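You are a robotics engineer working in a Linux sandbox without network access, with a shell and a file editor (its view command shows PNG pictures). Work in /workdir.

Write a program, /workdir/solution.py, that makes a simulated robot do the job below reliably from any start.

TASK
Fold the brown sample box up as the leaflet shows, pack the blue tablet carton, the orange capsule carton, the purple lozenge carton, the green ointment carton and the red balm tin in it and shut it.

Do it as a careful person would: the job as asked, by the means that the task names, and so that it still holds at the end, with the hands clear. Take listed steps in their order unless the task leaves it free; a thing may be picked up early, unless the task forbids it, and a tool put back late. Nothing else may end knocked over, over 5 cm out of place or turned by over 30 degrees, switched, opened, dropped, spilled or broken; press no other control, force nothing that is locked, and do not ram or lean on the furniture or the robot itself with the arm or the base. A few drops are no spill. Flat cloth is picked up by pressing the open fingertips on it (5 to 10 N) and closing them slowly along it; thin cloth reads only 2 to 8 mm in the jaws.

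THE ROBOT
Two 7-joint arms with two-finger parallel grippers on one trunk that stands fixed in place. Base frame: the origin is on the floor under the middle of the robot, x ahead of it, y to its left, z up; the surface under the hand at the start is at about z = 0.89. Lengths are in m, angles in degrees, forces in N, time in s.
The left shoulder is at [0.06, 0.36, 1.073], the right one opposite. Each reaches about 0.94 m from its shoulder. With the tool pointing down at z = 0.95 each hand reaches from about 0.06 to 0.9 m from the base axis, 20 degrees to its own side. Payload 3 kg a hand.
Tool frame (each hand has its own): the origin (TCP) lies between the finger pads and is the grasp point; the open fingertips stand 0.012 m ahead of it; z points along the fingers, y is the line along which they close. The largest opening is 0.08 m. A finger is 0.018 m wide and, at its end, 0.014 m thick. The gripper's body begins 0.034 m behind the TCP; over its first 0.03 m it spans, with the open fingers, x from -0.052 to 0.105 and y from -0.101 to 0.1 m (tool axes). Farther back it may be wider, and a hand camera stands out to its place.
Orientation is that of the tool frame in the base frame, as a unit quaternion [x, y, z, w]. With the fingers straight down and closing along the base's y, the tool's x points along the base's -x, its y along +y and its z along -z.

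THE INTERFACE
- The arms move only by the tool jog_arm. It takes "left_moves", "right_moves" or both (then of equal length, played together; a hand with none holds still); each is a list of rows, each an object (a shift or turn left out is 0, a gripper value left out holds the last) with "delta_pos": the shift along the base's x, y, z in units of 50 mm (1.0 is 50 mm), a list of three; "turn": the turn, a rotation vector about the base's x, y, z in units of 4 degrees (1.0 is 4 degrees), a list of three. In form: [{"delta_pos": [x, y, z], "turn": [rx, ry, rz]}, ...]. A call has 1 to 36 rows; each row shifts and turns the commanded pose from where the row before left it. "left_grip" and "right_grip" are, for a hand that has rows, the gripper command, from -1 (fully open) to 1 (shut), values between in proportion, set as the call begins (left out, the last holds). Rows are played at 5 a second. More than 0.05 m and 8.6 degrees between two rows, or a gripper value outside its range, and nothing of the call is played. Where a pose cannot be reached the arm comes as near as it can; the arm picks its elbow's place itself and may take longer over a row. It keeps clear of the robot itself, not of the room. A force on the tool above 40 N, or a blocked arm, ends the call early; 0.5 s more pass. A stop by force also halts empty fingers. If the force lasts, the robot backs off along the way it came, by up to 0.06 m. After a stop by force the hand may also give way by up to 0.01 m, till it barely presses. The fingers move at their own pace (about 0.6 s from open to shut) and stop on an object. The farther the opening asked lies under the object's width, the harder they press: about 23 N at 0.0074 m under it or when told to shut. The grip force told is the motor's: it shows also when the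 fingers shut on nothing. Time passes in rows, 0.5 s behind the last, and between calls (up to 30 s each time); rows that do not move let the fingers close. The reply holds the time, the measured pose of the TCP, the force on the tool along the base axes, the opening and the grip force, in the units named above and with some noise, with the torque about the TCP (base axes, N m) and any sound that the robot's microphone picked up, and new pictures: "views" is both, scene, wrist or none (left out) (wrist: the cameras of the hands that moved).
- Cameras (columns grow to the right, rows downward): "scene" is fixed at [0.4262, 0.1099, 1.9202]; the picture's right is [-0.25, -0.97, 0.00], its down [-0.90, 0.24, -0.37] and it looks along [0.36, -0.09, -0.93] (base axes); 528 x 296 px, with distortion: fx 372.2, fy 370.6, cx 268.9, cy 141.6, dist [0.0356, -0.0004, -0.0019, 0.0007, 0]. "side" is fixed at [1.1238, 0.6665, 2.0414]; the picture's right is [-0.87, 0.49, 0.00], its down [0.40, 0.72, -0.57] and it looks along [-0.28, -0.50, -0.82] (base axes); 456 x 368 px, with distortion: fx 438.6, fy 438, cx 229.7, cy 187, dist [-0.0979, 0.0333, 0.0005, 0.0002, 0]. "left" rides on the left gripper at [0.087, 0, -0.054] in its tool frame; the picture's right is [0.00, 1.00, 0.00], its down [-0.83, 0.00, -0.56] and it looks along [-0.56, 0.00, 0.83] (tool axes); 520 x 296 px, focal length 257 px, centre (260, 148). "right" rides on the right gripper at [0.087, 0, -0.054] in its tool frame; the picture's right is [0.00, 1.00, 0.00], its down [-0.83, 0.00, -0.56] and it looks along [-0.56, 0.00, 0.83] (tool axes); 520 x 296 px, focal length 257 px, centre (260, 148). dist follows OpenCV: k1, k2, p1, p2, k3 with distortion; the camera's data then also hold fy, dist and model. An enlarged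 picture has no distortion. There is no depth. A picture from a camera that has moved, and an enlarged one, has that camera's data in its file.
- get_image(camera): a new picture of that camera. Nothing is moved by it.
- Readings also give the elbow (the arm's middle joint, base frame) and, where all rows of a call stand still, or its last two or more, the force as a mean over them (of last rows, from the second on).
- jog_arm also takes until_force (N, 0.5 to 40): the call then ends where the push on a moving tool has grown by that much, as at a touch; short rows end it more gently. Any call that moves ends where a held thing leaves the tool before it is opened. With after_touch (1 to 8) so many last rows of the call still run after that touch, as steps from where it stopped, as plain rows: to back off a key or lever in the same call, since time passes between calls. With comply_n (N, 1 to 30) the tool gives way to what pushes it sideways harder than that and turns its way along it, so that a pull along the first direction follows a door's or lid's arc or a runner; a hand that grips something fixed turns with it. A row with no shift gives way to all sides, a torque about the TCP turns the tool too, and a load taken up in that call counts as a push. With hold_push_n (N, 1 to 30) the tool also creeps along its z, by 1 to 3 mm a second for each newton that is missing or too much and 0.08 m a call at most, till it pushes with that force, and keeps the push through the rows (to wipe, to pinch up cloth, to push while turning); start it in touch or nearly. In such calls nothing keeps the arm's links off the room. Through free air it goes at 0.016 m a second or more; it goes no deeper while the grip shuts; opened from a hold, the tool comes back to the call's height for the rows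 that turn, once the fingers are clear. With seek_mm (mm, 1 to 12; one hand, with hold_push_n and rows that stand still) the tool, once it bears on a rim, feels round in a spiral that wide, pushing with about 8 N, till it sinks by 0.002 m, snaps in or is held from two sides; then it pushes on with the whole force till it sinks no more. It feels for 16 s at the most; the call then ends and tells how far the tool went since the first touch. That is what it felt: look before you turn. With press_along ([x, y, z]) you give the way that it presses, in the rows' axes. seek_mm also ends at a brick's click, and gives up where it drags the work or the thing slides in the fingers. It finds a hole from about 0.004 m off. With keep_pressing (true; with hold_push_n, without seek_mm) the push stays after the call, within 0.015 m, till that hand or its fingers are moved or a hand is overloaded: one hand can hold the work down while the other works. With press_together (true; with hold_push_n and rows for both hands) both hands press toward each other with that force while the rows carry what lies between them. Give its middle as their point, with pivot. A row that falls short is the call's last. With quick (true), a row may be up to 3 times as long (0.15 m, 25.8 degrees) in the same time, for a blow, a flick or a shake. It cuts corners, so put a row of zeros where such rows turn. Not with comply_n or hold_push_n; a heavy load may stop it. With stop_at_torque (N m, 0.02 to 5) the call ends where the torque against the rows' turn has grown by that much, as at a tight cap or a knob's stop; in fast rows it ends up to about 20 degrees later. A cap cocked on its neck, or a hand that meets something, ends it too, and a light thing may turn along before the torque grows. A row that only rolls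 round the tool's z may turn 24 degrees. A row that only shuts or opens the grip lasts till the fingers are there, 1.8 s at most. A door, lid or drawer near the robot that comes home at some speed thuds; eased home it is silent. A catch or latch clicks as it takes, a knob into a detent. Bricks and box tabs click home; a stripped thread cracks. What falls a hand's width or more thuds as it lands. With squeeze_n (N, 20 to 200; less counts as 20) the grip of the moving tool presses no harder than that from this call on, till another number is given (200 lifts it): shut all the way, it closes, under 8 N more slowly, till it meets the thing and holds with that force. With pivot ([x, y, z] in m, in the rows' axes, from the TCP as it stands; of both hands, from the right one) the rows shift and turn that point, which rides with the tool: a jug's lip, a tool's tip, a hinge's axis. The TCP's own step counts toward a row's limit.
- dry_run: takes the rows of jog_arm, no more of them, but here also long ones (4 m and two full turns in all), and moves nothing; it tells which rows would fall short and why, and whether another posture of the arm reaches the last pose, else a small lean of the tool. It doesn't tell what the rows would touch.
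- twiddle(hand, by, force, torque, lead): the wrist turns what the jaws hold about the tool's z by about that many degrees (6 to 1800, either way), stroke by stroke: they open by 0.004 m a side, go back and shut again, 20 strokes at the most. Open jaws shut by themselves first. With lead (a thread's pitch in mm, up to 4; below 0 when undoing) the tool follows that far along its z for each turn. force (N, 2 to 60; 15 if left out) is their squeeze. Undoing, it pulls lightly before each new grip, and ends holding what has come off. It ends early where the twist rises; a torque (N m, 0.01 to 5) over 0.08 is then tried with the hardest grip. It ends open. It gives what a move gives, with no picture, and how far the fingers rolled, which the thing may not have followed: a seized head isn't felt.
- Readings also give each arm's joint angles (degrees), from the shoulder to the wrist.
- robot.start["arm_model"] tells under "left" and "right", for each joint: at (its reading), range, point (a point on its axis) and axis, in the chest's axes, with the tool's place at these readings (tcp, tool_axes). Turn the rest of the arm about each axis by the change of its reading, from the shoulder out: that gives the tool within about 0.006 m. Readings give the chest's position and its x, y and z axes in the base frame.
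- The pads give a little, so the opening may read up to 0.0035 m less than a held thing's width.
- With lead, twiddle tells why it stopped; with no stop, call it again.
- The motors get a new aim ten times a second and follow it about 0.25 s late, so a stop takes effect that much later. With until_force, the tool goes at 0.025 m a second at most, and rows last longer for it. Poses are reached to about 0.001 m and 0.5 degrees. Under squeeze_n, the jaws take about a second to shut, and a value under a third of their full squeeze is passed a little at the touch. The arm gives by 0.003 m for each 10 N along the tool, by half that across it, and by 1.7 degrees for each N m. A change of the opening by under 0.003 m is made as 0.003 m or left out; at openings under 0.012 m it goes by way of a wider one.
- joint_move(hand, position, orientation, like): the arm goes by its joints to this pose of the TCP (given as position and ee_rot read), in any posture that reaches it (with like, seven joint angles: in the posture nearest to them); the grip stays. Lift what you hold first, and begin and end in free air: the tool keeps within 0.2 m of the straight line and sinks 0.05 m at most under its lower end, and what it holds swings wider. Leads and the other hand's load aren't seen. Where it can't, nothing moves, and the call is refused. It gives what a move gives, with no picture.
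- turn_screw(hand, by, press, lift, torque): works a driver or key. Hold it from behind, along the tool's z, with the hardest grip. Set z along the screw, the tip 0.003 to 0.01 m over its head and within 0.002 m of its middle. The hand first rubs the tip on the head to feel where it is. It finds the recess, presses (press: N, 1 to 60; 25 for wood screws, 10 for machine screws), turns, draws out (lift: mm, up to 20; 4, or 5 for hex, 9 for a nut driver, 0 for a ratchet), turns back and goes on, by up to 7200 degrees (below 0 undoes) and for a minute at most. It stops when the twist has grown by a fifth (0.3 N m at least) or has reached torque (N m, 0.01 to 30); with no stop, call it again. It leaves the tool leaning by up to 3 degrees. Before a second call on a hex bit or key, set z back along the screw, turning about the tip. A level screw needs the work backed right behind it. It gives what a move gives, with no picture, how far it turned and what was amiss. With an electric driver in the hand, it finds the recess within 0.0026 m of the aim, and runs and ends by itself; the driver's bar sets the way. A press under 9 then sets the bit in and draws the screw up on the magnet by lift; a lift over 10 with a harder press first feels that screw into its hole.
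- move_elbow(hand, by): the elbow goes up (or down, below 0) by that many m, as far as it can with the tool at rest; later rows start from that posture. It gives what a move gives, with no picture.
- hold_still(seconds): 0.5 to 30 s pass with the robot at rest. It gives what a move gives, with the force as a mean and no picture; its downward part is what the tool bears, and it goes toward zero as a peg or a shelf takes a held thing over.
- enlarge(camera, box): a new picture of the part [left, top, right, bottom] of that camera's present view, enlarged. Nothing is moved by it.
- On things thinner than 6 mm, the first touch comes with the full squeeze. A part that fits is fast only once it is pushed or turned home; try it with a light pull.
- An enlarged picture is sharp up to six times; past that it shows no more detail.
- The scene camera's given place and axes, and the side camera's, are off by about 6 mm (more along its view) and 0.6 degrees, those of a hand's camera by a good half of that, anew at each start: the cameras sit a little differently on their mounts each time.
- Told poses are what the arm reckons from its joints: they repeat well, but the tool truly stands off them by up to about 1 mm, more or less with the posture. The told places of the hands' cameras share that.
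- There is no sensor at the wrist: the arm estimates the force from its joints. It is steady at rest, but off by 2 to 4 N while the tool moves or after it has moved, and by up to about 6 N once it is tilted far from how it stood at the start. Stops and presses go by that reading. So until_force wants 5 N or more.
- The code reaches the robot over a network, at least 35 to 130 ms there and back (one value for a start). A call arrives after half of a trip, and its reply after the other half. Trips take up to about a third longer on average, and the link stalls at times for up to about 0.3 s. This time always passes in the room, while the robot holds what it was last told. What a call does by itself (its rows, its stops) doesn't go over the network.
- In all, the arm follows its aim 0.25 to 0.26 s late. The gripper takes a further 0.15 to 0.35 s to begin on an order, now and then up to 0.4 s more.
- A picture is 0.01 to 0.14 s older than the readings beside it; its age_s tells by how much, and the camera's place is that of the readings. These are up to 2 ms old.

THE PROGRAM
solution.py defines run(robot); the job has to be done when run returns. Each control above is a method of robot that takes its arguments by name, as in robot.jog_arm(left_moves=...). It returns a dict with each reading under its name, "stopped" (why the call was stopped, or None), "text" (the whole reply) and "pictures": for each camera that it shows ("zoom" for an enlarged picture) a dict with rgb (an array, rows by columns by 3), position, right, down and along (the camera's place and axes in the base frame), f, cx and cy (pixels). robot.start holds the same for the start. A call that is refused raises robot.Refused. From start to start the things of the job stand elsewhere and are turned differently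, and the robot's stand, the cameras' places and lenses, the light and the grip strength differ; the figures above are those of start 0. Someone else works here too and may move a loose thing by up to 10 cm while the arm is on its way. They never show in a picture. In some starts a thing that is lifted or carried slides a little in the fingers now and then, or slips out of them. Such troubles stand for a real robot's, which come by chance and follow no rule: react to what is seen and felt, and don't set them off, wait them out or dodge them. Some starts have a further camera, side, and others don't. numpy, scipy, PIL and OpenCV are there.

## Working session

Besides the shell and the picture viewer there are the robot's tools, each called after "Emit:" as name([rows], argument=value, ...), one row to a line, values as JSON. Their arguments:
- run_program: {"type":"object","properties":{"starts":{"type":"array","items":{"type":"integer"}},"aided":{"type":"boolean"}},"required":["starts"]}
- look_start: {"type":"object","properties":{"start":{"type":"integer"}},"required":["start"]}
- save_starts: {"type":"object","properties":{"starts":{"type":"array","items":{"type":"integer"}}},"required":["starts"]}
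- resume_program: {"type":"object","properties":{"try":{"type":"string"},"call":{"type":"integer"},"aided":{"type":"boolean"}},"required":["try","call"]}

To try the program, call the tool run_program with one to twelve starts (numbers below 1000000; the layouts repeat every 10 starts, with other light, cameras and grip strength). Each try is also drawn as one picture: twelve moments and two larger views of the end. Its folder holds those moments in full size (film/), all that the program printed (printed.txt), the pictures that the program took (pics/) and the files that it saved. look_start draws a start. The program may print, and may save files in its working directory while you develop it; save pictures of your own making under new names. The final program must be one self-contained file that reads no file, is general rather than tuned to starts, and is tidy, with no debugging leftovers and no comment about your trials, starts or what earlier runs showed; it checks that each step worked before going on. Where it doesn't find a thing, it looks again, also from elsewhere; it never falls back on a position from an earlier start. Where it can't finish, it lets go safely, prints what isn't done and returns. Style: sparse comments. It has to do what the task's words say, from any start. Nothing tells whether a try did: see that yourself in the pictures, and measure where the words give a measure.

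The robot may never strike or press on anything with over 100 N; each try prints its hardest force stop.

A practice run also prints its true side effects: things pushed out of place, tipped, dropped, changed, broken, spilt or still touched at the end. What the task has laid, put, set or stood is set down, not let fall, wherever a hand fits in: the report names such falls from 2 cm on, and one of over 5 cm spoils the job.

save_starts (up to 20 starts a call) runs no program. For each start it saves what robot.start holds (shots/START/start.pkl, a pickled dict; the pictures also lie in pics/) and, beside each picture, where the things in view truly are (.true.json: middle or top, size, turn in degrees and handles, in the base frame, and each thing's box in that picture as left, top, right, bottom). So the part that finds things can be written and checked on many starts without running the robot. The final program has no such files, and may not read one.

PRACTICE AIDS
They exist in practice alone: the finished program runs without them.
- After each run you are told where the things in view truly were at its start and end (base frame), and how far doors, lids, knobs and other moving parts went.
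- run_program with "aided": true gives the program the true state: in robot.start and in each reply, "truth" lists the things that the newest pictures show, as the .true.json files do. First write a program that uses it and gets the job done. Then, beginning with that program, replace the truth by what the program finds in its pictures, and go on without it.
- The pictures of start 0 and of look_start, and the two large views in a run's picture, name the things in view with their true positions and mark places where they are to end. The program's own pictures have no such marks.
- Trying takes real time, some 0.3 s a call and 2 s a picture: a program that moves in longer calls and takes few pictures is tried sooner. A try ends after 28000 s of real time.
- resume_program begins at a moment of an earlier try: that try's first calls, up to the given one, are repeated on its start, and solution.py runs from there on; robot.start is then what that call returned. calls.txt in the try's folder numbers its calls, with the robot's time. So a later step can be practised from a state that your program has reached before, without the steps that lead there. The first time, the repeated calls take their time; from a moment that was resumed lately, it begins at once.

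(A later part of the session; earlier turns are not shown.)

```bash
cd /workdir && dev/b.sh r0.py && cat src/aid.py && python3 dev/m2.py 2>&1 | tail -3; rm -rf dev/src_067; cp -r src dev/src_067
```

```text
# ---------------------------------------------------------------- dev only
import sys as _sys, pickle as _pickle
np.set_printoptions(suppress=True,precision=4,linewidth=200)
_SH={'left side':'near side','right side':'far side','left front ear':'near front ear','right front ear':'far front ear','left back ear':'near back ear','right back ear':'far back ear','front wall':'front','wall top':'top','inner wall':'inner','back wall':'back','lid':'lid','lid flap':'flap','left lid wing':'near wing','right lid wing':'far wing'}
_ab=lambda k:''.join(w[0] for w in k.split()) if ' ' in k else k
PROBE=False; _J=[None]; _T={}; _F=open('log.txt','w',buffering=1); _print=print; _N=[0]; _ALL=[]
def L(*a): _print(*a,file=_F)
def print(*a): _print(*a); L('#####',*a)
def _who():
    f=_sys._getframe(2); out=[]
    while f and len(out)<2:
        n=f.f_code.co_name
        if n not in('g','survey','go','move','grip','travel','wait','view','<lambda>','<listcomp>','<dictcomp>','views_from','repeat','w'): out.append('%s:%d'%(n,f.f_lineno))
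        f=f.f_back
    return '<'.join(out)
class Ears:
    def __init__(s,r):
        s._r=r; s.start=dict(r.start); s.Refused=r.Refused; s.start.setdefault('arm_model',{h:{'point':[[0.06,0.36*SIDE[h],0]]} for h in HANDS})
    def __getattr__(s,n):
        f=getattr(s._r,n)
        def g(**k):
            o=f(**k); _N[0]+=1; box=_J[0].box
            t='%d t=%.0f %s'%(_N[0],o.get('clock',0),_who())
            if n=='get_image':
                T={x['name'].replace('brown sample box ',''):x for x in o.get('truth') or []}; _T.update(T); _ALL.append((_N[0],k['camera'],T))
                t+=' PIC '+k['camera']+' '+' '.join('%s=%.0f'%(_ab(_SH[x]),T[x]['now']) for x in _SH if x in T and abs(T[x]['now'])>1)
                if 'brown sample box' in T: b=T['brown sample box']; t+=' BOX %s %.0f'%(box.local(b['centre'])[:2].round(1),b['yaw']-box.yaw)+(' TILT %s'%b['tilt'] if b['tilt'] else '')
                for it in _J[0].samples:
                    if it.name in T: x=T[it.name]; t+=' %s%s%.0f'%(it.colour[:3],box.local(x['centre']).round().astype(int),x['yaw'])+('T%s'%x['tilt'] if x['tilt'] else '')
            else:
                for h in HANDS:
                    if n!='jog_arm' or h+'_moves' in k:
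                        R=Rotation.from_quat(o[h+'_ee_rot']).as_matrix()
                        t+=' | %s %s F%s o%.1f g%.0f'%(h[0].upper(),box.local(o[h+'_position']+0.012*R[:,2]).round(1),(np.array(o[h+'_contact_force'])@box.axes).round().astype(int),o[h+'_opening']*1000,o[h+'_grip_force'])
            if 'park' in t: t+=' J '+' '.join(str(np.round(o[h+'_joint angles']).astype(int)) for h in HANDS)+' '+n
            if n=='jog_arm' and PROBE:
                a,b=(np.array(o[h+'_position']) for h in HANDS)
                if max(a[2],b[2])<1.03 and np.linalg.norm(a-b)<0.22:
                    for d in (-box.axes[:,1],unit((b-a)*[1,1,0])):
                        x=s._r.dry_run(left_moves=[{'delta_pos':(d*0.08).tolist()}]*7)['text']; _N[0]+=1
                        m=re.search(r'row (\d+): the arm would meet',x); t+=' M%s'%(int(m.group(1))*4-4 if m else '+')
            L(t)
            for l in o.get('text','').split('\n'):
                if n!='get_image' and l.strip() and not l.startswith(('left_','right_','clock','chest','truth','stops so far')) and 'joints allow' not in l and 'as was asked' not in l: L('   !',l[:250])
            return o
        return g
_init=Looking.__init__
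def _i(s,r): _J[0]=s; _init(s,Ears(r))
Looking.__init__=_i
def _wrap(cls,name,after):
    f=getattr(cls,name)
    def w(s,*a,**k):
        r=f(s,*a,**k); after(s,r,*a); return r
    setattr(cls,name,w)
def _looked(s,r,*a):
    b=_T.get('brown sample box')
    L('LOOK',s.box.origin[:2],'%.1f'%s.box.yaw,'true at',b and (s.box.local(b['centre'])[:2].round(1),round(b['yaw']-s.box.yaw,1)),' '.join('%s=%.0f'%(_ab(k),v) for k,v in s.box.angles.items() if abs(v)>1))
    _pickle.dump((_N[0],[*s.box.origin[:2],s.box.yaw],s.box.angles,{h:(c.white,c.error) for h,c in s.cameras.items()},[(it.place and [*it.place.origin[:2],it.place.yaw],it.level) for it in s.samples]),open('state_%04d.pkl'%_N[0],'wb'))
    _pickle.dump(_ALL,open('truth.pkl','wb'))
_wrap(Looking,'look',_looked)
_wrap(Looking,'calibrate',lambda s,r:(L('CAL',[(c.white.round(3),c.error.round(2)) for c in s.cameras.values()]),_looked(s,r)))
_wrap(Looking,'settle',lambda s,r,*a:L('   settle %.2f'%r[0]))
_wrap(Box,'overhang',lambda s,r,v:L('   overhang n=%d beyond=%.2f on=%.2f'%(len(r),np.mean(r>7) if len(r) else 0,np.mean(abs(r)<7) if len(r) else 0)))
def _seen(s,r,it,*a):
    t=_T.get(it.name)
    L('   SIGHT',it.colour,r,r and (it.place.origin[:2].round(3),round(it.place.yaw),it.level),r and t and ('true at',it.place.local(t['centre'])[:2].round(1),round((t['yaw']-it.place.yaw+90)%180-90)),_SC[:]); _SC.clear()
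_wrap(Looking,'sight',_seen)
def _posed(s,r,views,box):
    t=_T.get(s.name); sc,mid,ax=r
    L('   POSED',s.colour,'%.2f'%sc,mid.round(1),'x',ax[:,0].round(2),'z',ax[:,2].round(2),'TRUE',t and (box.local(t['centre']).round(1),round(t['yaw']-box.yaw),t['tilt']))
    _pickle.dump((_N[0],s.name,[*s.place.origin[:2],s.place.yaw],[*box.origin[:2],box.yaw],box.angles,{h:(c.white,c.error) for h,c in _J[0].cameras.items()},t),open('posed_%04d.pkl'%_N[0],'wb'))
_wrap(Sample,'posed',_posed)
_wrap(Sample,'settle',lambda s,r,*a:L('   LAID',s.colour,s.place.origin[:2].round(3),round(s.place.yaw),'level %.1f pitch %.0f'%(s.level,s.pitch),s.lying,'upset',s.upset))
_SC=[]; _sg=Sample.sightings
def _s(s,v):
    for r in _sg(s,v): _SC.append(round(float(r[0]),2)); yield r
Sample.sightings=_s
def restore(job,state):
    n,b,angles,cams,items=state; _N[0]=n
    job.box=Box(*b,angles)
    for h,(w,e) in cams.items(): job.cameras[h].white,job.cameras[h].error=np.array(w),np.array(e)
    for it,(p,l) in zip(job.samples,items): it.place,it.level=p and Place(*p),l
look 1142 {'front': 90, 'top': 90, 'inner': 90, 'back': 88, 'lid': 92, 'flap': 88, 'near side': 84, 'near wing': 90, 'near front ear': 85, 'near back ear': 85, 'far side': 84, 'far wing': 90, 'far front ear': 85, 'far back ear': 85}
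The box is folded, packed and shut.
1142.4000000000005
```

Emit:
run_program(starts=[293,279,243,251,266,225,236,280,291,237,267,244], aided=false)

```text
start 293: the program ran to its end; ended at 1304 s after 591 calls; force stops 2, the hardest at 40 N; side effects: none; picture: runs/072_start293/film.png
truly, at the start (base frame, m): brown sample box middle [0.645, -0.008, 0.891], turned -19.0 degrees; blue tablet carton middle [0.614, -0.298, 0.903], turned -106.0 degrees; brown sample box inside top [0.646, -0.006, 0.893], turned -19.0 degrees; orange capsule carton middle [0.686, -0.318, 0.903], turned -106.0 degrees; purple lozenge carton middle [0.925, 0.254, 0.903], turned -158.0 degrees; green ointment carton middle [0.957, 0.175, 0.904], turned -158.0 degrees; red balm tin middle [0.758, -0.338, 0.903], turned -106.0 degrees; brown sample box left lid wing middle [0.603, 0.211, 0.891], turned to 0.0 degrees (shut 90.0, open 0.0); brown sample box inner wall middle [0.597, -0.151, 0.891], turned to -0.0 degrees (shut 90.0, open 0.0); brown sample box left back ear middle [0.563, 0.123, 0.891], turned to 0.0 degrees (shut 90.0, open 0.0); brown sample box lid middle [0.706, 0.172, 0.891], turned to -0.0 degrees (shut 90.0, open 0.0); brown sample box lid flap middle [0.735, 0.256, 0.891], turned to 0.0 degrees (shut 90.0, open 0.0); steel sample tray middle [0.686, -0.318, 0.896], turned -106.0 degrees; brown sample box wall top middle [0.605, -0.126, 0.891], turned to -0.0 degrees (shut 90.0, open 0.0); brown sample box front wall middle [0.614, -0.1, 0.891], turned to -0.0 degrees (shut 90.0, open 0.0); brown sample box back wall middle [0.677, 0.085, 0.891], turned to -0.0 degrees (shut 90.0, open 0.0)
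truly, at the end (base frame, m): brown sample box middle [0.621, 0.039, 0.891], turned -1.0 degrees; blue tablet carton middle [0.557, 0.072, 0.902], turned -91.0 degrees; brown sample box inside top [0.621, 0.041, 0.893], turned -1.0 degrees; orange capsule carton middle [0.602, 0.071, 0.902], turned -91.0 degrees; purple lozenge carton middle [0.666, 0.087, 0.902], turned 179.0 degrees; green ointment carton middle [0.592, 0.003, 0.903], turned 180.0 degrees; red balm tin middle [0.668, 0.032, 0.902], turned -106.0 degrees; brown sample box wall top middle [0.621, -0.032, 0.939], turned to 90.5 degrees (shut 90.0, open 0.0); brown sample box front wall middle [0.621, -0.035, 0.915], turned to 89.4 degrees (shut 90.0, open 0.0); brown sample box inner wall middle [0.621, -0.028, 0.915], turned to 88.6 degrees (shut 90.0, open 0.0); brown sample box lid flap middle [0.621, -0.023, 0.917], turned to 86.5 degrees (shut 90.0, open 0.0); brown sample box left front ear middle [0.553, -0.031, 0.915], turned to 89.6 degrees (shut 90.0, open 0.0); brown sample box lid middle [0.621, 0.046, 0.938], turned to 93.2 degrees (shut 90.0, open 0.0); steel sample tray middle [0.686, -0.318, 0.896], turned -106.0 degrees; brown sample box left lid wing middle [0.53, 0.045, 0.92], turned to 90.9 degrees (shut 90.0, open 0.0); brown sample box right lid wing middle [0.714, 0.043, 0.92], turned to 88.8 degrees (shut 90.0, open 0.0)
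truly, parts that move: brown sample box left lid wing turns from 90 (shut) to 0 (open) degrees: 0 at the start, 0 to 154.4 on the way, 90.9 at the end; brown sample box inner wall turns from 90 (shut) to 0 (open) degrees: -0 at the start, -0 to 109 on the way, 88.6 at the end; brown sample box left back ear turns from 90 (shut) to 0 (open) degrees: 0 at the start, -7 to 143.9 on the way, 89.4 at the end; brown sample box lid turns from 90 (shut) to 0 (open) degrees: -0 at the start, -0.2 to 93.2 on the way, 93.2 at the end; brown sample box lid flap turns from 90 (shut) to 0 (open) degrees: 0 at the start, 0 to 118.8 on the way, 86.5 at the end; brown sample box wall top turns from 90 (shut) to 0 (open) degrees: -0 at the start, -0.3 to 98 on the way, 90.5 at the end; brown sample box front wall turns from 90 (shut) to 0 (open) degrees: -0 at the start, -1.9 to 90.6 on the way, 89.4 at the end; brown sample box back wall turns from 90 (shut) to 0 (open) degrees: -0 at the start, -0.8 to 90.5 on the way, 87.6 at the end
Trying again: stopped in row 5 (right hand): the force on the tool passed its limit at 40 N (the readings are from after the stop); the commanded pose is now the measured one
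Trying again: stopped in row 5 (left hand): the force on the tool passed its limit at 40 N (the readings are from after the stop); the commanded pose is now the measured one
The box is folded, packed and shut.

start 279: the program ran to its end; ended at 1233 s after 555 calls; force stops 0; side effects: none; picture: runs/072_start279/film.png
truly, at the start (base frame, m): brown sample box middle [0.676, 0.005, 0.891], turned 7.0 degrees; blue tablet carton middle [0.674, -0.302, 0.903], turned -89.0 degrees; brown sample box inside top [0.676, 0.007, 0.893], turned 7.0 degrees; orange capsule carton middle [0.749, -0.3, 0.903], turned -89.0 degrees; purple lozenge carton middle [0.95, 0.219, 0.903], turned -179.0 degrees; green ointment carton middle [0.951, 0.134, 0.904], turned -179.0 degrees; red balm tin middle [0.824, -0.299, 0.903], turned -89.0 degrees; brown sample box left lid wing middle [0.544, 0.184, 0.891], turned to 0.0 degrees (shut 90.0, open 0.0); brown sample box lid middle [0.654, 0.194, 0.891], turned to -0.0 degrees (shut 90.0, open 0.0); brown sample box lid flap middle [0.643, 0.281, 0.891], turned to 0.0 degrees (shut 90.0, open 0.0); brown sample box left back ear middle [0.546, 0.087, 0.891], turned to 0.0 degrees (shut 90.0, open 0.0); brown sample box back wall middle [0.665, 0.102, 0.891], turned to -0.0 degrees (shut 90.0, open 0.0); brown sample box left front ear middle [0.569, -0.108, 0.891], turned to -0.0 degrees (shut 90.0, open 0.0); brown sample box inner wall middle [0.694, -0.145, 0.891], turned to -0.0 degrees (shut 90.0, open 0.0); brown sample box right lid wing middle [0.762, 0.21, 0.891], turned to 0.0 degrees (shut 90.0, open 0.0); steel sample tray middle [0.749, -0.3, 0.896], turned -89.0 degrees
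truly, at the end (base frame, m): brown sample box middle [0.619, 0.038, 0.891], turned 0.0 degrees; blue tablet carton middle [0.556, 0.065, 0.902], turned -90.0 degrees; brown sample box inside top [0.619, 0.039, 0.893], turned 0.0 degrees; orange capsule carton middle [0.6, 0.068, 0.902], turned -91.0 degrees; purple lozenge carton middle [0.665, 0.084, 0.902], turned -180.0 degrees; green ointment carton middle [0.591, 0.003, 0.903], turned -179.0 degrees; red balm tin middle [0.665, 0.031, 0.902], turned -89.0 degrees; brown sample box wall top middle [0.619, -0.034, 0.939], turned to 86.6 degrees (shut 90.0, open 0.0); brown sample box front wall middle [0.62, -0.037, 0.915], turned to 89.4 degrees (shut 90.0, open 0.0); brown sample box lid flap middle [0.619, -0.025, 0.92], turned to 87.2 degrees (shut 90.0, open 0.0); brown sample box inner wall middle [0.619, -0.03, 0.916], turned to 92.5 degrees (shut 90.0, open 0.0); brown sample box right front ear middle [0.687, -0.033, 0.915], turned to 89.6 degrees (shut 90.0, open 0.0); brown sample box left front ear middle [0.552, -0.034, 0.915], turned to 89.6 degrees (shut 90.0, open 0.0); brown sample box lid middle [0.619, 0.045, 0.939], turned to 92.3 degrees (shut 90.0, open 0.0); brown sample box left lid wing middle [0.527, 0.041, 0.921], turned to 91.2 degrees (shut 90.0, open 0.0); steel sample tray middle [0.749, -0.3, 0.896], turned -89.0 degrees
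truly, parts that move: brown sample box left lid wing turns from 90 (shut) to 0 (open) degrees: 0 at the start, 0 to 153.8 on the way, 91.2 at the end; brown sample box lid turns from 90 (shut) to 0 (open) degrees: -0 at the start, -0.2 to 92.3 on the way, 92.3 at the end; brown sample box lid flap turns from 90 (shut) to 0 (open) degrees: 0 at the start, 0 to 119.1 on the way, 87.2 at the end; brown sample box left back ear turns from 90 (shut) to 0 (open) degrees: 0 at the start, -5.4 to 141.6 on the way, 89.4 at the end; brown sample box back wall turns from 90 (shut) to 0 (open) degrees: -0 at the start, -1.8 to 90.5 on the way, 87.3 at the end; brown sample box left front ear turns from 90 (shut) to 0 (open) degrees: -0 at the start, -5.2 to 144.3 on the way, 89.6 at the end; brown sample box inner wall turns from 90 (shut) to 0 (open) degrees: -0 at the start, -0 to 108.8 on the way, 92.5 at the end; brown sample box right lid wing turns from 90 (shut) to 0 (open) degrees: 0 at the start, 0 to 154.2 on the way, 91.5 at the end
The box is folded, packed and shut.

start 243: the program ran to its end; ended at 1397 s after 625 calls; force stops 1, the hardest at 40 N; side effects: none; picture: runs/072_start243/film.png
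truly, at the start (base frame, m): brown sample box middle [0.645, -0.008, 0.891], turned -19.0 degrees; blue tablet carton middle [0.614, -0.298, 0.903], turned -106.0 degrees; brown sample box inside top [0.646, -0.006, 0.893], turned -19.0 degrees; orange capsule carton middle [0.686, -0.318, 0.903], turned -106.0 degrees; purple lozenge carton middle [0.925, 0.255, 0.903], turned -158.0 degrees; green ointment carton middle [0.957, 0.176, 0.904], turned -158.0 degrees; red balm tin middle [0.759, -0.338, 0.903], turned -106.0 degrees; steel sample tray middle [0.686, -0.318, 0.896], turned -106.0 degrees; brown sample box left lid wing middle [0.603, 0.211, 0.891], turned to 0.0 degrees (shut 90.0, open 0.0); brown sample box lid flap middle [0.735, 0.256, 0.891], turned to 0.0 degrees (shut 90.0, open 0.0); brown sample box lid middle [0.706, 0.173, 0.891], turned to -0.0 degrees (shut 90.0, open 0.0); brown sample box left back ear middle [0.563, 0.123, 0.891], turned to 0.0 degrees (shut 90.0, open 0.0); brown sample box inner wall middle [0.597, -0.151, 0.891], turned to -0.0 degrees (shut 90.0, open 0.0); brown sample box back wall middle [0.677, 0.085, 0.891], turned to -0.0 degrees (shut 90.0, open 0.0); brown sample box wall top middle [0.605, -0.126, 0.891], turned to -0.0 degrees (shut 90.0, open 0.0); brown sample box right lid wing middle [0.811, 0.14, 0.891], turned to 0.0 degrees (shut 90.0, open 0.0)
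truly, at the end (base frame, m): brown sample box middle [0.619, 0.039, 0.891], turned 0.0 degrees; blue tablet carton middle [0.556, 0.068, 0.902], turned -90.0 degrees; brown sample box inside top [0.619, 0.04, 0.893], turned 0.0 degrees; orange capsule carton middle [0.6, 0.07, 0.902], turned -92.0 degrees; purple lozenge carton middle [0.665, 0.086, 0.902], turned 180.0 degrees; green ointment carton middle [0.592, 0.002, 0.903], turned 180.0 degrees; brown sample box wall top middle [0.619, -0.032, 0.939], turned to 85.3 degrees (shut 90.0, open 0.0); brown sample box front wall middle [0.619, -0.036, 0.915], turned to 89.4 degrees (shut 90.0, open 0.0); brown sample box lid flap middle [0.619, -0.024, 0.921], turned to 87.4 degrees (shut 90.0, open 0.0); brown sample box inner wall middle [0.619, -0.029, 0.916], turned to 93.8 degrees (shut 90.0, open 0.0); brown sample box left front ear middle [0.552, -0.032, 0.915], turned to 89.6 degrees (shut 90.0, open 0.0); brown sample box right front ear middle [0.687, -0.032, 0.915], turned to 89.6 degrees (shut 90.0, open 0.0); brown sample box lid middle [0.619, 0.046, 0.939], turned to 92.1 degrees (shut 90.0, open 0.0); steel sample tray middle [0.686, -0.318, 0.896], turned -106.0 degrees; brown sample box left lid wing middle [0.528, 0.043, 0.921], turned to 92.4 degrees (shut 90.0, open 0.0); brown sample box right lid wing middle [0.711, 0.042, 0.921], turned to 89.8 degrees (shut 90.0, open 0.0)
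truly, parts that move: brown sample box left lid wing turns from 90 (shut) to 0 (open) degrees: 0 at the start, 0 to 155.8 on the way, 92.4 at the end; brown sample box lid flap turns from 90 (shut) to 0 (open) degrees: 0 at the start, 0 to 121.9 on the way, 87.4 at the end; brown sample box lid turns from 90 (shut) to 0 (open) degrees: -0 at the start, -0.2 to 92.1 on the way, 92.1 at the end; brown sample box left back ear turns from 90 (shut) to 0 (open) degrees: 0 at the start, -6.7 to 142 on the way, 89.4 at the end; brown sample box inner wall turns from 90 (shut) to 0 (open) degrees: -0 at the start, -0 to 109.4 on the way, 93.8 at the end; brown sample box back wall turns from 90 (shut) to 0 (open) degrees: -0 at the start, -1.3 to 90.5 on the way, 87.2 at the end; brown sample box wall top turns from 90 (shut) to 0 (open) degrees: -0 at the start, -0.3 to 98 on the way, 85.3 at the end; brown sample box right lid wing turns from 90 (shut) to 0 (open) degrees: 0 at the start, 0 to 151.4 on the way, 89.8 at the end
Trying again: stopped in row 3 (right hand): the force on the tool passed its limit at 40 N (the readings are from after the stop); the commanded pose is now the measured one
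Trying again: stopped in row 7 (left hand): the held thing left the tool; the commanded pose is now the measured one
Trying again: stopped in row 1 (right hand): the held thing left the tool; the commanded pose is now the measured one
The box is folded, packed and shut.

start 251: the program ran to its end; ended at 1236 s after 565 calls; force stops 0; side effects: none; picture: runs/072_start251/film.png
truly, at the start (base frame, m): brown sample box middle [0.668, 0.011, 0.891], turned 13.0 degrees; blue tablet carton middle [0.707, -0.325, 0.903], turned -88.0 degrees; brown sample box inside top [0.668, 0.013, 0.893], turned 13.0 degrees; orange capsule carton middle [0.782, -0.322, 0.903], turned -88.0 degrees; purple lozenge carton middle [0.915, 0.278, 0.903], turned -165.0 degrees; green ointment carton middle [0.937, 0.196, 0.904], turned -165.0 degrees; red balm tin middle [0.857, -0.319, 0.903], turned -88.0 degrees; brown sample box lid middle [0.626, 0.197, 0.891], turned to -0.0 degrees (shut 90.0, open 0.0); brown sample box right lid wing middle [0.732, 0.224, 0.891], turned to 0.0 degrees (shut 90.0, open 0.0); brown sample box back wall middle [0.646, 0.107, 0.891], turned to -0.0 degrees (shut 90.0, open 0.0); brown sample box right back ear middle [0.763, 0.133, 0.891], turned to 0.0 degrees (shut 90.0, open 0.0); brown sample box lid flap middle [0.606, 0.283, 0.891], turned to 0.0 degrees (shut 90.0, open 0.0); brown sample box left front ear middle [0.574, -0.113, 0.891], turned to -0.0 degrees (shut 90.0, open 0.0); brown sample box left lid wing middle [0.518, 0.175, 0.891], turned to 0.0 degrees (shut 90.0, open 0.0); brown sample box left back ear middle [0.53, 0.079, 0.891], turned to 0.0 degrees (shut 90.0, open 0.0); brown sample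 box right side middle [0.785, 0.038, 0.891], turned to 0.0 degrees (shut 90.0, open 0.0)
truly, at the end (base frame, m): brown sample box middle [0.621, 0.038, 0.891], turned 0.0 degrees; blue tablet carton middle [0.558, 0.068, 0.902], turned -91.0 degrees; brown sample box inside top [0.621, 0.04, 0.893], turned 0.0 degrees; orange capsule carton middle [0.602, 0.068, 0.902], turned -93.0 degrees; purple lozenge carton middle [0.667, 0.084, 0.902], turned -180.0 degrees; green ointment carton middle [0.592, 0.001, 0.903], turned -180.0 degrees; red balm tin middle [0.666, 0.032, 0.902], turned -132.0 degrees; brown sample box wall top middle [0.62, -0.033, 0.939], turned to 86.3 degrees (shut 90.0, open 0.0); brown sample box front wall middle [0.62, -0.036, 0.915], turned to 89.4 degrees (shut 90.0, open 0.0); brown sample box lid flap middle [0.62, -0.024, 0.921], turned to 87.3 degrees (shut 90.0, open 0.0); brown sample box inner wall middle [0.62, -0.029, 0.916], turned to 92.8 degrees (shut 90.0, open 0.0); brown sample box left front ear middle [0.552, -0.032, 0.915], turned to 89.6 degrees (shut 90.0, open 0.0); brown sample box right front ear middle [0.688, -0.033, 0.915], turned to 89.6 degrees (shut 90.0, open 0.0); brown sample box lid middle [0.621, 0.045, 0.939], turned to 92.2 degrees (shut 90.0, open 0.0); brown sample box left lid wing middle [0.529, 0.043, 0.921], turned to 91.2 degrees (shut 90.0, open 0.0); brown sample box right lid wing middle [0.712, 0.042, 0.921], turned to 90.5 degrees (shut 90.0, open 0.0)
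truly, parts that move: brown sample box lid turns from 90 (shut) to 0 (open) degrees: -0 at the start, -0.2 to 92.2 on the way, 92.2 at the end; brown sample box right lid wing turns from 90 (shut) to 0 (open) degrees: 0 at the start, 0 to 153.5 on the way, 90.5 at the end; brown sample box back wall turns from 90 (shut) to 0 (open) degrees: -0 at the start, -1.9 to 90.5 on the way, 87.3 at the end; brown sample box right back ear turns from 90 (shut) to 0 (open) degrees: 0 at the start, -6.8 to 142.2 on the way, 89.4 at the end; brown sample box lid flap turns from 90 (shut) to 0 (open) degrees: 0 at the start, 0 to 119.7 on the way, 87.3 at the end; brown sample box left front ear turns from 90 (shut) to 0 (open) degrees: -0 at the start, -8.5 to 144.5 on the way, 89.6 at the end; brown sample box left lid wing turns from 90 (shut) to 0 (open) degrees: 0 at the start, 0 to 154.7 on the way, 91.2 at the end; brown sample box left back ear turns from 90 (shut) to 0 (open) degrees: 0 at the start, -8.8 to 142 on the way, 89.4 at the end
The box is folded, packed and shut.

start 266: the program ran to its end; ended at 401 s after 151 calls; force stops 0; side effects: none; picture: runs/072_start266/film.png
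truly, at the start (base frame, m): brown sample box middle [0.678, 0.004, 0.891], turned 18.0 degrees; blue tablet carton middle [0.608, -0.306, 0.903], turned -108.0 degrees; brown sample box inside top [0.678, 0.006, 0.893], turned 18.0 degrees; orange capsule carton middle [0.679, -0.329, 0.903], turned -108.0 degrees; purple lozenge carton middle [0.937, 0.244, 0.903], turned 171.0 degrees; green ointment carton middle [0.924, 0.16, 0.904], turned 171.0 degrees; red balm tin middle [0.75, -0.353, 0.903], turned -108.0 degrees; steel sample tray middle [0.679, -0.329, 0.896], turned -108.0 degrees; brown sample box lid middle [0.621, 0.185, 0.891], turned to -0.0 degrees (shut 90.0, open 0.0); brown sample box back wall middle [0.649, 0.097, 0.891], turned to -0.0 degrees (shut 90.0, open 0.0); brown sample box left lid wing middle [0.516, 0.155, 0.891], turned to 0.0 degrees (shut 90.0, open 0.0); brown sample box left back ear middle [0.535, 0.061, 0.891], turned to 0.0 degrees (shut 90.0, open 0.0); brown sample box lid flap middle [0.595, 0.269, 0.891], turned to 0.0 degrees (shut 90.0, open 0.0); brown sample box right lid wing middle [0.725, 0.221, 0.891], turned to 0.0 degrees (shut 90.0, open 0.0); brown sample box right back ear middle [0.764, 0.133, 0.891], turned to 0.0 degrees (shut 90.0, open 0.0); brown sample box left front ear middle [0.594, -0.127, 0.891], turned to -0.0 degrees (shut 90.0, open 0.0)
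truly, at the end (base frame, m): brown sample box middle [0.678, 0.004, 0.891], turned 18.0 degrees; blue tablet carton middle [0.608, -0.306, 0.903], turned -108.0 degrees; brown sample box inside top [0.678, 0.006, 0.893], turned 18.0 degrees; orange capsule carton middle [0.679, -0.329, 0.903], turned -108.0 degrees; purple lozenge carton middle [0.89, 0.342, 0.911], turned 130.0 degrees; green ointment carton middle [0.923, 0.166, 0.904], turned 169.0 degrees; red balm tin middle [0.75, -0.353, 0.903], turned -108.0 degrees; brown sample box lid flap middle [0.595, 0.269, 0.891], turned to 0.0 degrees (shut 90.0, open 0.0); brown sample box inner wall middle [0.724, -0.14, 0.891], turned to -0.0 degrees (shut 90.0, open 0.0); brown sample box wall top middle [0.716, -0.115, 0.891], turned to -0.0 degrees (shut 90.0, open 0.0); brown sample box front wall middle [0.708, -0.089, 0.891], turned to -0.0 degrees (shut 90.0, open 0.0); brown sample box lid middle [0.621, 0.185, 0.891], turned to -0.0 degrees (shut 90.0, open 0.0); brown sample box left front ear middle [0.594, -0.127, 0.891], turned to -0.0 degrees (shut 90.0, open 0.0); steel sample tray middle [0.679, -0.329, 0.896], turned -108.0 degrees; brown sample box right front ear middle [0.823, -0.055, 0.891], turned to -0.0 degrees (shut 90.0, open 0.0); brown sample box left lid wing middle [0.516, 0.155, 0.891], turned to 0.0 degrees (shut 90.0, open 0.0)
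truly, parts that move: brown sample box lid turns from 90 (shut) to 0 (open) degrees: -0 at the start, -0 to -0 on the way, -0 at the end; brown sample box back wall turns from 90 (shut) to 0 (open) degrees: -0 at the start, -0 to -0 on the way, -0 at the end; brown sample box left lid wing turns from 90 (shut) to 0 (open) degrees: 0 at the start, 0 to 0 on the way, 0 at the end; brown sample box left back ear turns from 90 (shut) to 0 (open) degrees: 0 at the start, 0 to 0 on the way, 0 at the end; brown sample box lid flap turns from 90 (shut) to 0 (open) degrees: 0 at the start, 0 to 0 on the way, 0 at the end; brown sample box right lid wing turns from 90 (shut) to 0 (open) degrees: 0 at the start, 0 to 0 on the way, 0 at the end; brown sample box right back ear turns from 90 (shut) to 0 (open) degrees: 0 at the start, 0 to 0 on the way, 0 at the end; brown sample box left front ear turns from 90 (shut) to 0 (open) degrees: -0 at the start, -0 to -0 on the way, -0 at the end
Trying again: the purple lozenge carton is not between the fingers
Trying again: stopped in row 7 (left hand): the held thing left the tool; the commanded pose is now the measured one
Trying again: the arm does not reach that far
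Trying again: the arm does not reach that far
Trying again: the arm does not reach that far
Trying again: the arm does not reach that far
Trying again: the arm does not reach that far
Stopped: it did not work in 7 tries. Not done: finding the things, the side walls, the ears, the front wall, the back wall, the lid's flap and wings, packing, shutting the lid.

start 225: the program ran to its end; ended at 1308 s after 580 calls; force stops 0; side effects: none; picture: runs/072_start225/film.png
truly, at the start (base frame, m): brown sample box middle [0.671, -0.022, 0.891], turned 12.0 degrees; blue tablet carton middle [0.62, -0.293, 0.903], turned -108.0 degrees; brown sample box inside top [0.67, -0.02, 0.893], turned 12.0 degrees; orange capsule carton middle [0.691, -0.316, 0.903], turned -108.0 degrees; purple lozenge carton middle [0.917, 0.295, 0.903], turned -171.0 degrees; green ointment carton middle [0.929, 0.211, 0.904], turned -171.0 degrees; red balm tin middle [0.763, -0.339, 0.903], turned -108.0 degrees; brown sample box left front ear middle [0.573, -0.144, 0.891], turned to -0.0 degrees (shut 90.0, open 0.0); steel sample tray middle [0.691, -0.316, 0.896], turned -108.0 degrees; brown sample box inner wall middle [0.701, -0.17, 0.891], turned to -0.0 degrees (shut 90.0, open 0.0); brown sample box wall top middle [0.696, -0.144, 0.891], turned to -0.0 degrees (shut 90.0, open 0.0); brown sample box lid flap middle [0.615, 0.251, 0.891], turned to 0.0 degrees (shut 90.0, open 0.0); brown sample box left lid wing middle [0.524, 0.146, 0.891], turned to 0.0 degrees (shut 90.0, open 0.0); brown sample box left side middle [0.553, -0.046, 0.891], turned to 0.0 degrees (shut 90.0, open 0.0); brown sample box front wall middle [0.69, -0.118, 0.891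], turned to -0.0 degrees (shut 90.0, open 0.0); brown sample box lid middle [0.633, 0.165, 0.891], turned to -0.0 degrees (shut 90.0, open 0.0)
truly, at the end (base frame, m): brown sample box middle [0.619, 0.039, 0.891], turned -1.0 degrees; blue tablet carton middle [0.557, 0.072, 0.902], turned -91.0 degrees; brown sample box inside top [0.619, 0.041, 0.893], turned -1.0 degrees; orange capsule carton middle [0.6, 0.071, 0.902], turned -92.0 degrees; purple lozenge carton middle [0.664, 0.088, 0.902], turned 179.0 degrees; green ointment carton middle [0.591, 0.005, 0.903], turned 179.0 degrees; red balm tin middle [0.665, 0.031, 0.902], turned -109.0 degrees; brown sample box wall top middle [0.618, -0.032, 0.939], turned to 85.3 degrees (shut 90.0, open 0.0); brown sample box front wall middle [0.618, -0.035, 0.915], turned to 89.4 degrees (shut 90.0, open 0.0); brown sample box inner wall middle [0.618, -0.028, 0.916], turned to 93.8 degrees (shut 90.0, open 0.0); brown sample box lid flap middle [0.618, -0.024, 0.917], turned to 86.3 degrees (shut 90.0, open 0.0); brown sample box right front ear middle [0.686, -0.032, 0.915], turned to 89.6 degrees (shut 90.0, open 0.0); brown sample box left front ear middle [0.55, -0.031, 0.915], turned to 89.6 degrees (shut 90.0, open 0.0); brown sample box lid middle [0.619, 0.046, 0.938], turned to 93.4 degrees (shut 90.0, open 0.0); steel sample tray middle [0.691, -0.316, 0.896], turned -108.0 degrees; brown sample box right lid wing middle [0.711, 0.043, 0.92], turned to 89.8 degrees (shut 90.0, open 0.0)
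truly, parts that move: brown sample box left front ear turns from 90 (shut) to 0 (open) degrees: -0 at the start, -7.1 to 144.2 on the way, 89.6 at the end; brown sample box inner wall turns from 90 (shut) to 0 (open) degrees: -0 at the start, -0 to 108.9 on the way, 93.8 at the end; brown sample box wall top turns from 90 (shut) to 0 (open) degrees: -0 at the start, -0.3 to 98.2 on the way, 85.3 at the end; brown sample box lid flap turns from 90 (shut) to 0 (open) degrees: 0 at the start, 0 to 115.5 on the way, 86.3 at the end; brown sample box left lid wing turns from 90 (shut) to 0 (open) degrees: 0 at the start, 0 to 153.8 on the way, 90.5 at the end; brown sample box left side turns from 90 (shut) to 0 (open) degrees: 0 at the start, 0 to 139.5 on the way, 89.2 at the end; brown sample box front wall turns from 90 (shut) to 0 (open) degrees: -0 at the start, -0.4 to 90.6 on the way, 89.4 at the end; brown sample box lid turns from 90 (shut) to 0 (open) degrees: -0 at the start, -0.2 to 93.4 on the way, 93.4 at the end
Trying again: the green ointment carton is not between the fingers
The box is folded, packed and shut.

start 236: the program ran to its end; ended at 1312 s after 593 calls; force stops 0; side effects: none; picture: runs/072_start236/film.png
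truly, at the start (base frame, m): brown sample box middle [0.678, 0.004, 0.891], turned 18.0 degrees; blue tablet carton middle [0.608, -0.305, 0.903], turned -108.0 degrees; brown sample box inside top [0.678, 0.006, 0.893], turned 18.0 degrees; orange capsule carton middle [0.679, -0.329, 0.903], turned -108.0 degrees; purple lozenge carton middle [0.937, 0.244, 0.903], turned 171.0 degrees; green ointment carton middle [0.924, 0.16, 0.904], turned 171.0 degrees; red balm tin middle [0.75, -0.353, 0.903], turned -108.0 degrees; brown sample box left lid wing middle [0.515, 0.155, 0.891], turned to 0.0 degrees (shut 90.0, open 0.0); brown sample box lid middle [0.621, 0.186, 0.891], turned to -0.0 degrees (shut 90.0, open 0.0); brown sample box lid flap middle [0.595, 0.27, 0.891], turned to 0.0 degrees (shut 90.0, open 0.0); steel sample tray middle [0.679, -0.329, 0.896], turned -108.0 degrees; brown sample box back wall middle [0.649, 0.098, 0.891], turned to -0.0 degrees (shut 90.0, open 0.0); brown sample box left back ear middle [0.535, 0.061, 0.891], turned to 0.0 degrees (shut 90.0, open 0.0); brown sample box right lid wing middle [0.725, 0.222, 0.891], turned to 0.0 degrees (shut 90.0, open 0.0); brown sample box left front ear middle [0.594, -0.127, 0.891], turned to -0.0 degrees (shut 90.0, open 0.0); brown sample box inner wall middle [0.724, -0.14, 0.891], turned to -0.0 degrees (shut 90.0, open 0.0)
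truly, at the end (base frame, m): brown sample box middle [0.622, 0.041, 0.891], turned -1.0 degrees; blue tablet carton middle [0.558, 0.075, 0.902], turned -91.0 degrees; brown sample box inside top [0.622, 0.043, 0.893], turned -1.0 degrees; orange capsule carton middle [0.603, 0.074, 0.902], turned -91.0 degrees; purple lozenge carton middle [0.668, 0.088, 0.902], turned 179.0 degrees; green ointment carton middle [0.592, 0.005, 0.903], turned 178.0 degrees; red balm tin middle [0.667, 0.035, 0.902], turned -108.0 degrees; brown sample box wall top middle [0.621, -0.03, 0.938], turned to 90.9 degrees (shut 90.0, open 0.0); brown sample box front wall middle [0.621, -0.034, 0.915], turned to 89.4 degrees (shut 90.0, open 0.0); brown sample box lid flap middle [0.621, -0.022, 0.919], turned to 86.8 degrees (shut 90.0, open 0.0); brown sample box inner wall middle [0.621, -0.026, 0.915], turned to 88.2 degrees (shut 90.0, open 0.0); brown sample box left front ear middle [0.554, -0.029, 0.915], turned to 89.6 degrees (shut 90.0, open 0.0); brown sample box right front ear middle [0.689, -0.031, 0.915], turned to 89.6 degrees (shut 90.0, open 0.0); brown sample box lid middle [0.622, 0.048, 0.938], turned to 92.8 degrees (shut 90.0, open 0.0); steel sample tray middle [0.679, -0.329, 0.896], turned -108.0 degrees; brown sample box left lid wing middle [0.53, 0.046, 0.92], turned to 90.6 degrees (shut 90.0, open 0.0)
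truly, parts that move: brown sample box left lid wing turns from 90 (shut) to 0 (open) degrees: 0 at the start, 0 to 153.9 on the way, 90.6 at the end; brown sample box lid turns from 90 (shut) to 0 (open) degrees: -0 at the start, -0.2 to 92.9 on the way, 92.8 at the end; brown sample box lid flap turns from 90 (shut) to 0 (open) degrees: 0 at the start, 0 to 122.1 on the way, 86.8 at the end; brown sample box back wall turns from 90 (shut) to 0 (open) degrees: -0 at the start, -0.3 to 90.5 on the way, 87.3 at the end; brown sample box left back ear turns from 90 (shut) to 0 (open) degrees: 0 at the start, -6.8 to 143.5 on the way, 89.4 at the end; brown sample box right lid wing turns from 90 (shut) to 0 (open) degrees: 0 at the start, 0 to 154.6 on the way, 92.1 at the end; brown sample box left front ear turns from 90 (shut) to 0 (open) degrees: -0 at the start, -6.7 to 142.8 on the way, 89.6 at the end; brown sample box inner wall turns from 90 (shut) to 0 (open) degrees: -0 at the start, -0 to 108 on the way, 88.2 at the end
Trying again: the box is not where it was
Trying again: the box is not where it was
The box is folded, packed and shut.

start 280: the program ran to its end; ended at 1249 s after 572 calls; force stops 1, the hardest at 40 N; side effects: none; picture: runs/072_start280/film.png
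truly, at the start (base frame, m): brown sample box middle [0.694, -0.035, 0.891], turned 12.0 degrees; blue tablet carton middle [0.653, -0.338, 0.903], turned -91.0 degrees; brown sample box inside top [0.693, -0.034, 0.893], turned 12.0 degrees; orange capsule carton middle [0.728, -0.34, 0.903], turned -91.0 degrees; purple lozenge carton middle [0.944, 0.301, 0.903], turned -166.0 degrees; green ointment carton middle [0.965, 0.219, 0.904], turned -166.0 degrees; red balm tin middle [0.803, -0.342, 0.903], turned -91.0 degrees; brown sample box left lid wing middle [0.546, 0.131, 0.891], turned to 0.0 degrees (shut 90.0, open 0.0); brown sample box lid flap middle [0.635, 0.237, 0.891], turned to 0.0 degrees (shut 90.0, open 0.0); brown sample box lid middle [0.654, 0.151, 0.891], turned to -0.0 degrees (shut 90.0, open 0.0); brown sample box left back ear middle [0.556, 0.034, 0.891], turned to 0.0 degrees (shut 90.0, open 0.0); brown sample box back wall middle [0.673, 0.06, 0.891], turned to -0.0 degrees (shut 90.0, open 0.0); brown sample box right lid wing middle [0.76, 0.176, 0.891], turned to 0.0 degrees (shut 90.0, open 0.0); brown sample box left front ear middle [0.597, -0.158, 0.891], turned to -0.0 degrees (shut 90.0, open 0.0); brown sample box left side middle [0.576, -0.061, 0.891], turned to 0.0 degrees (shut 90.0, open 0.0); brown sample box right back ear middle [0.79, 0.085, 0.891], turned to 0.0 degrees (shut 90.0, open 0.0)
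truly, at the end (base frame, m): brown sample box middle [0.621, 0.037, 0.891], turned -1.0 degrees; blue tablet carton middle [0.558, 0.068, 0.902], turned -91.0 degrees; brown sample box inside top [0.621, 0.039, 0.893], turned -1.0 degrees; orange capsule carton middle [0.602, 0.068, 0.902], turned -93.0 degrees; purple lozenge carton middle [0.667, 0.083, 0.902], turned 179.0 degrees; green ointment carton middle [0.591, 0.003, 0.903], turned 180.0 degrees; red balm tin middle [0.667, 0.031, 0.902], turned -93.0 degrees; brown sample box wall top middle [0.621, -0.034, 0.939], turned to 86.1 degrees (shut 90.0, open 0.0); brown sample box front wall middle [0.621, -0.037, 0.915], turned to 89.4 degrees (shut 90.0, open 0.0); brown sample box inner wall middle [0.621, -0.03, 0.916], turned to 93.0 degrees (shut 90.0, open 0.0); brown sample box lid flap middle [0.621, -0.026, 0.918], turned to 86.6 degrees (shut 90.0, open 0.0); brown sample box left front ear middle [0.553, -0.033, 0.915], turned to 89.6 degrees (shut 90.0, open 0.0); brown sample box right front ear middle [0.688, -0.035, 0.915], turned to 89.6 degrees (shut 90.0, open 0.0); brown sample box lid middle [0.622, 0.044, 0.938], turned to 93.0 degrees (shut 90.0, open 0.0); brown sample box left lid wing middle [0.529, 0.042, 0.92], turned to 90.0 degrees (shut 90.0, open 0.0); brown sample box right lid wing middle [0.713, 0.04, 0.92], turned to 90.8 degrees (shut 90.0, open 0.0)
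truly, parts that move: brown sample box left lid wing turns from 90 (shut) to 0 (open) degrees: 0 at the start, 0 to 152.5 on the way, 90 at the end; brown sample box lid flap turns from 90 (shut) to 0 (open) degrees: 0 at the start, 0 to 116.7 on the way, 86.6 at the end; brown sample box lid turns from 90 (shut) to 0 (open) degrees: -0 at the start, -0.2 to 93 on the way, 93 at the end; brown sample box left back ear turns from 90 (shut) to 0 (open) degrees: 0 at the start, -7.6 to 143.4 on the way, 89.4 at the end; brown sample box back wall turns from 90 (shut) to 0 (open) degrees: -0 at the start, -1.5 to 90.5 on the way, 87.3 at the end; brown sample box right lid wing turns from 90 (shut) to 0 (open) degrees: 0 at the start, 0 to 153.7 on the way, 90.8 at the end; brown sample box left front ear turns from 90 (shut) to 0 (open) degrees: -0 at the start, -7.3 to 144.3 on the way, 89.6 at the end; brown sample box left side turns from 90 (shut) to 0 (open) degrees: 0 at the start, 0 to 139.6 on the way, 89.2 at the end
Trying again: stopped in row 1 (left hand): the force on the tool passed its limit at 40 N (the readings are from after the stop); the commanded pose is now the measured one
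The box is folded, packed and shut.

start 291: the program ran to its end; ended at 1315 s after 616 calls; force stops 3, the hardest at 40 N; side effects: none; picture: runs/072_start291/film.png
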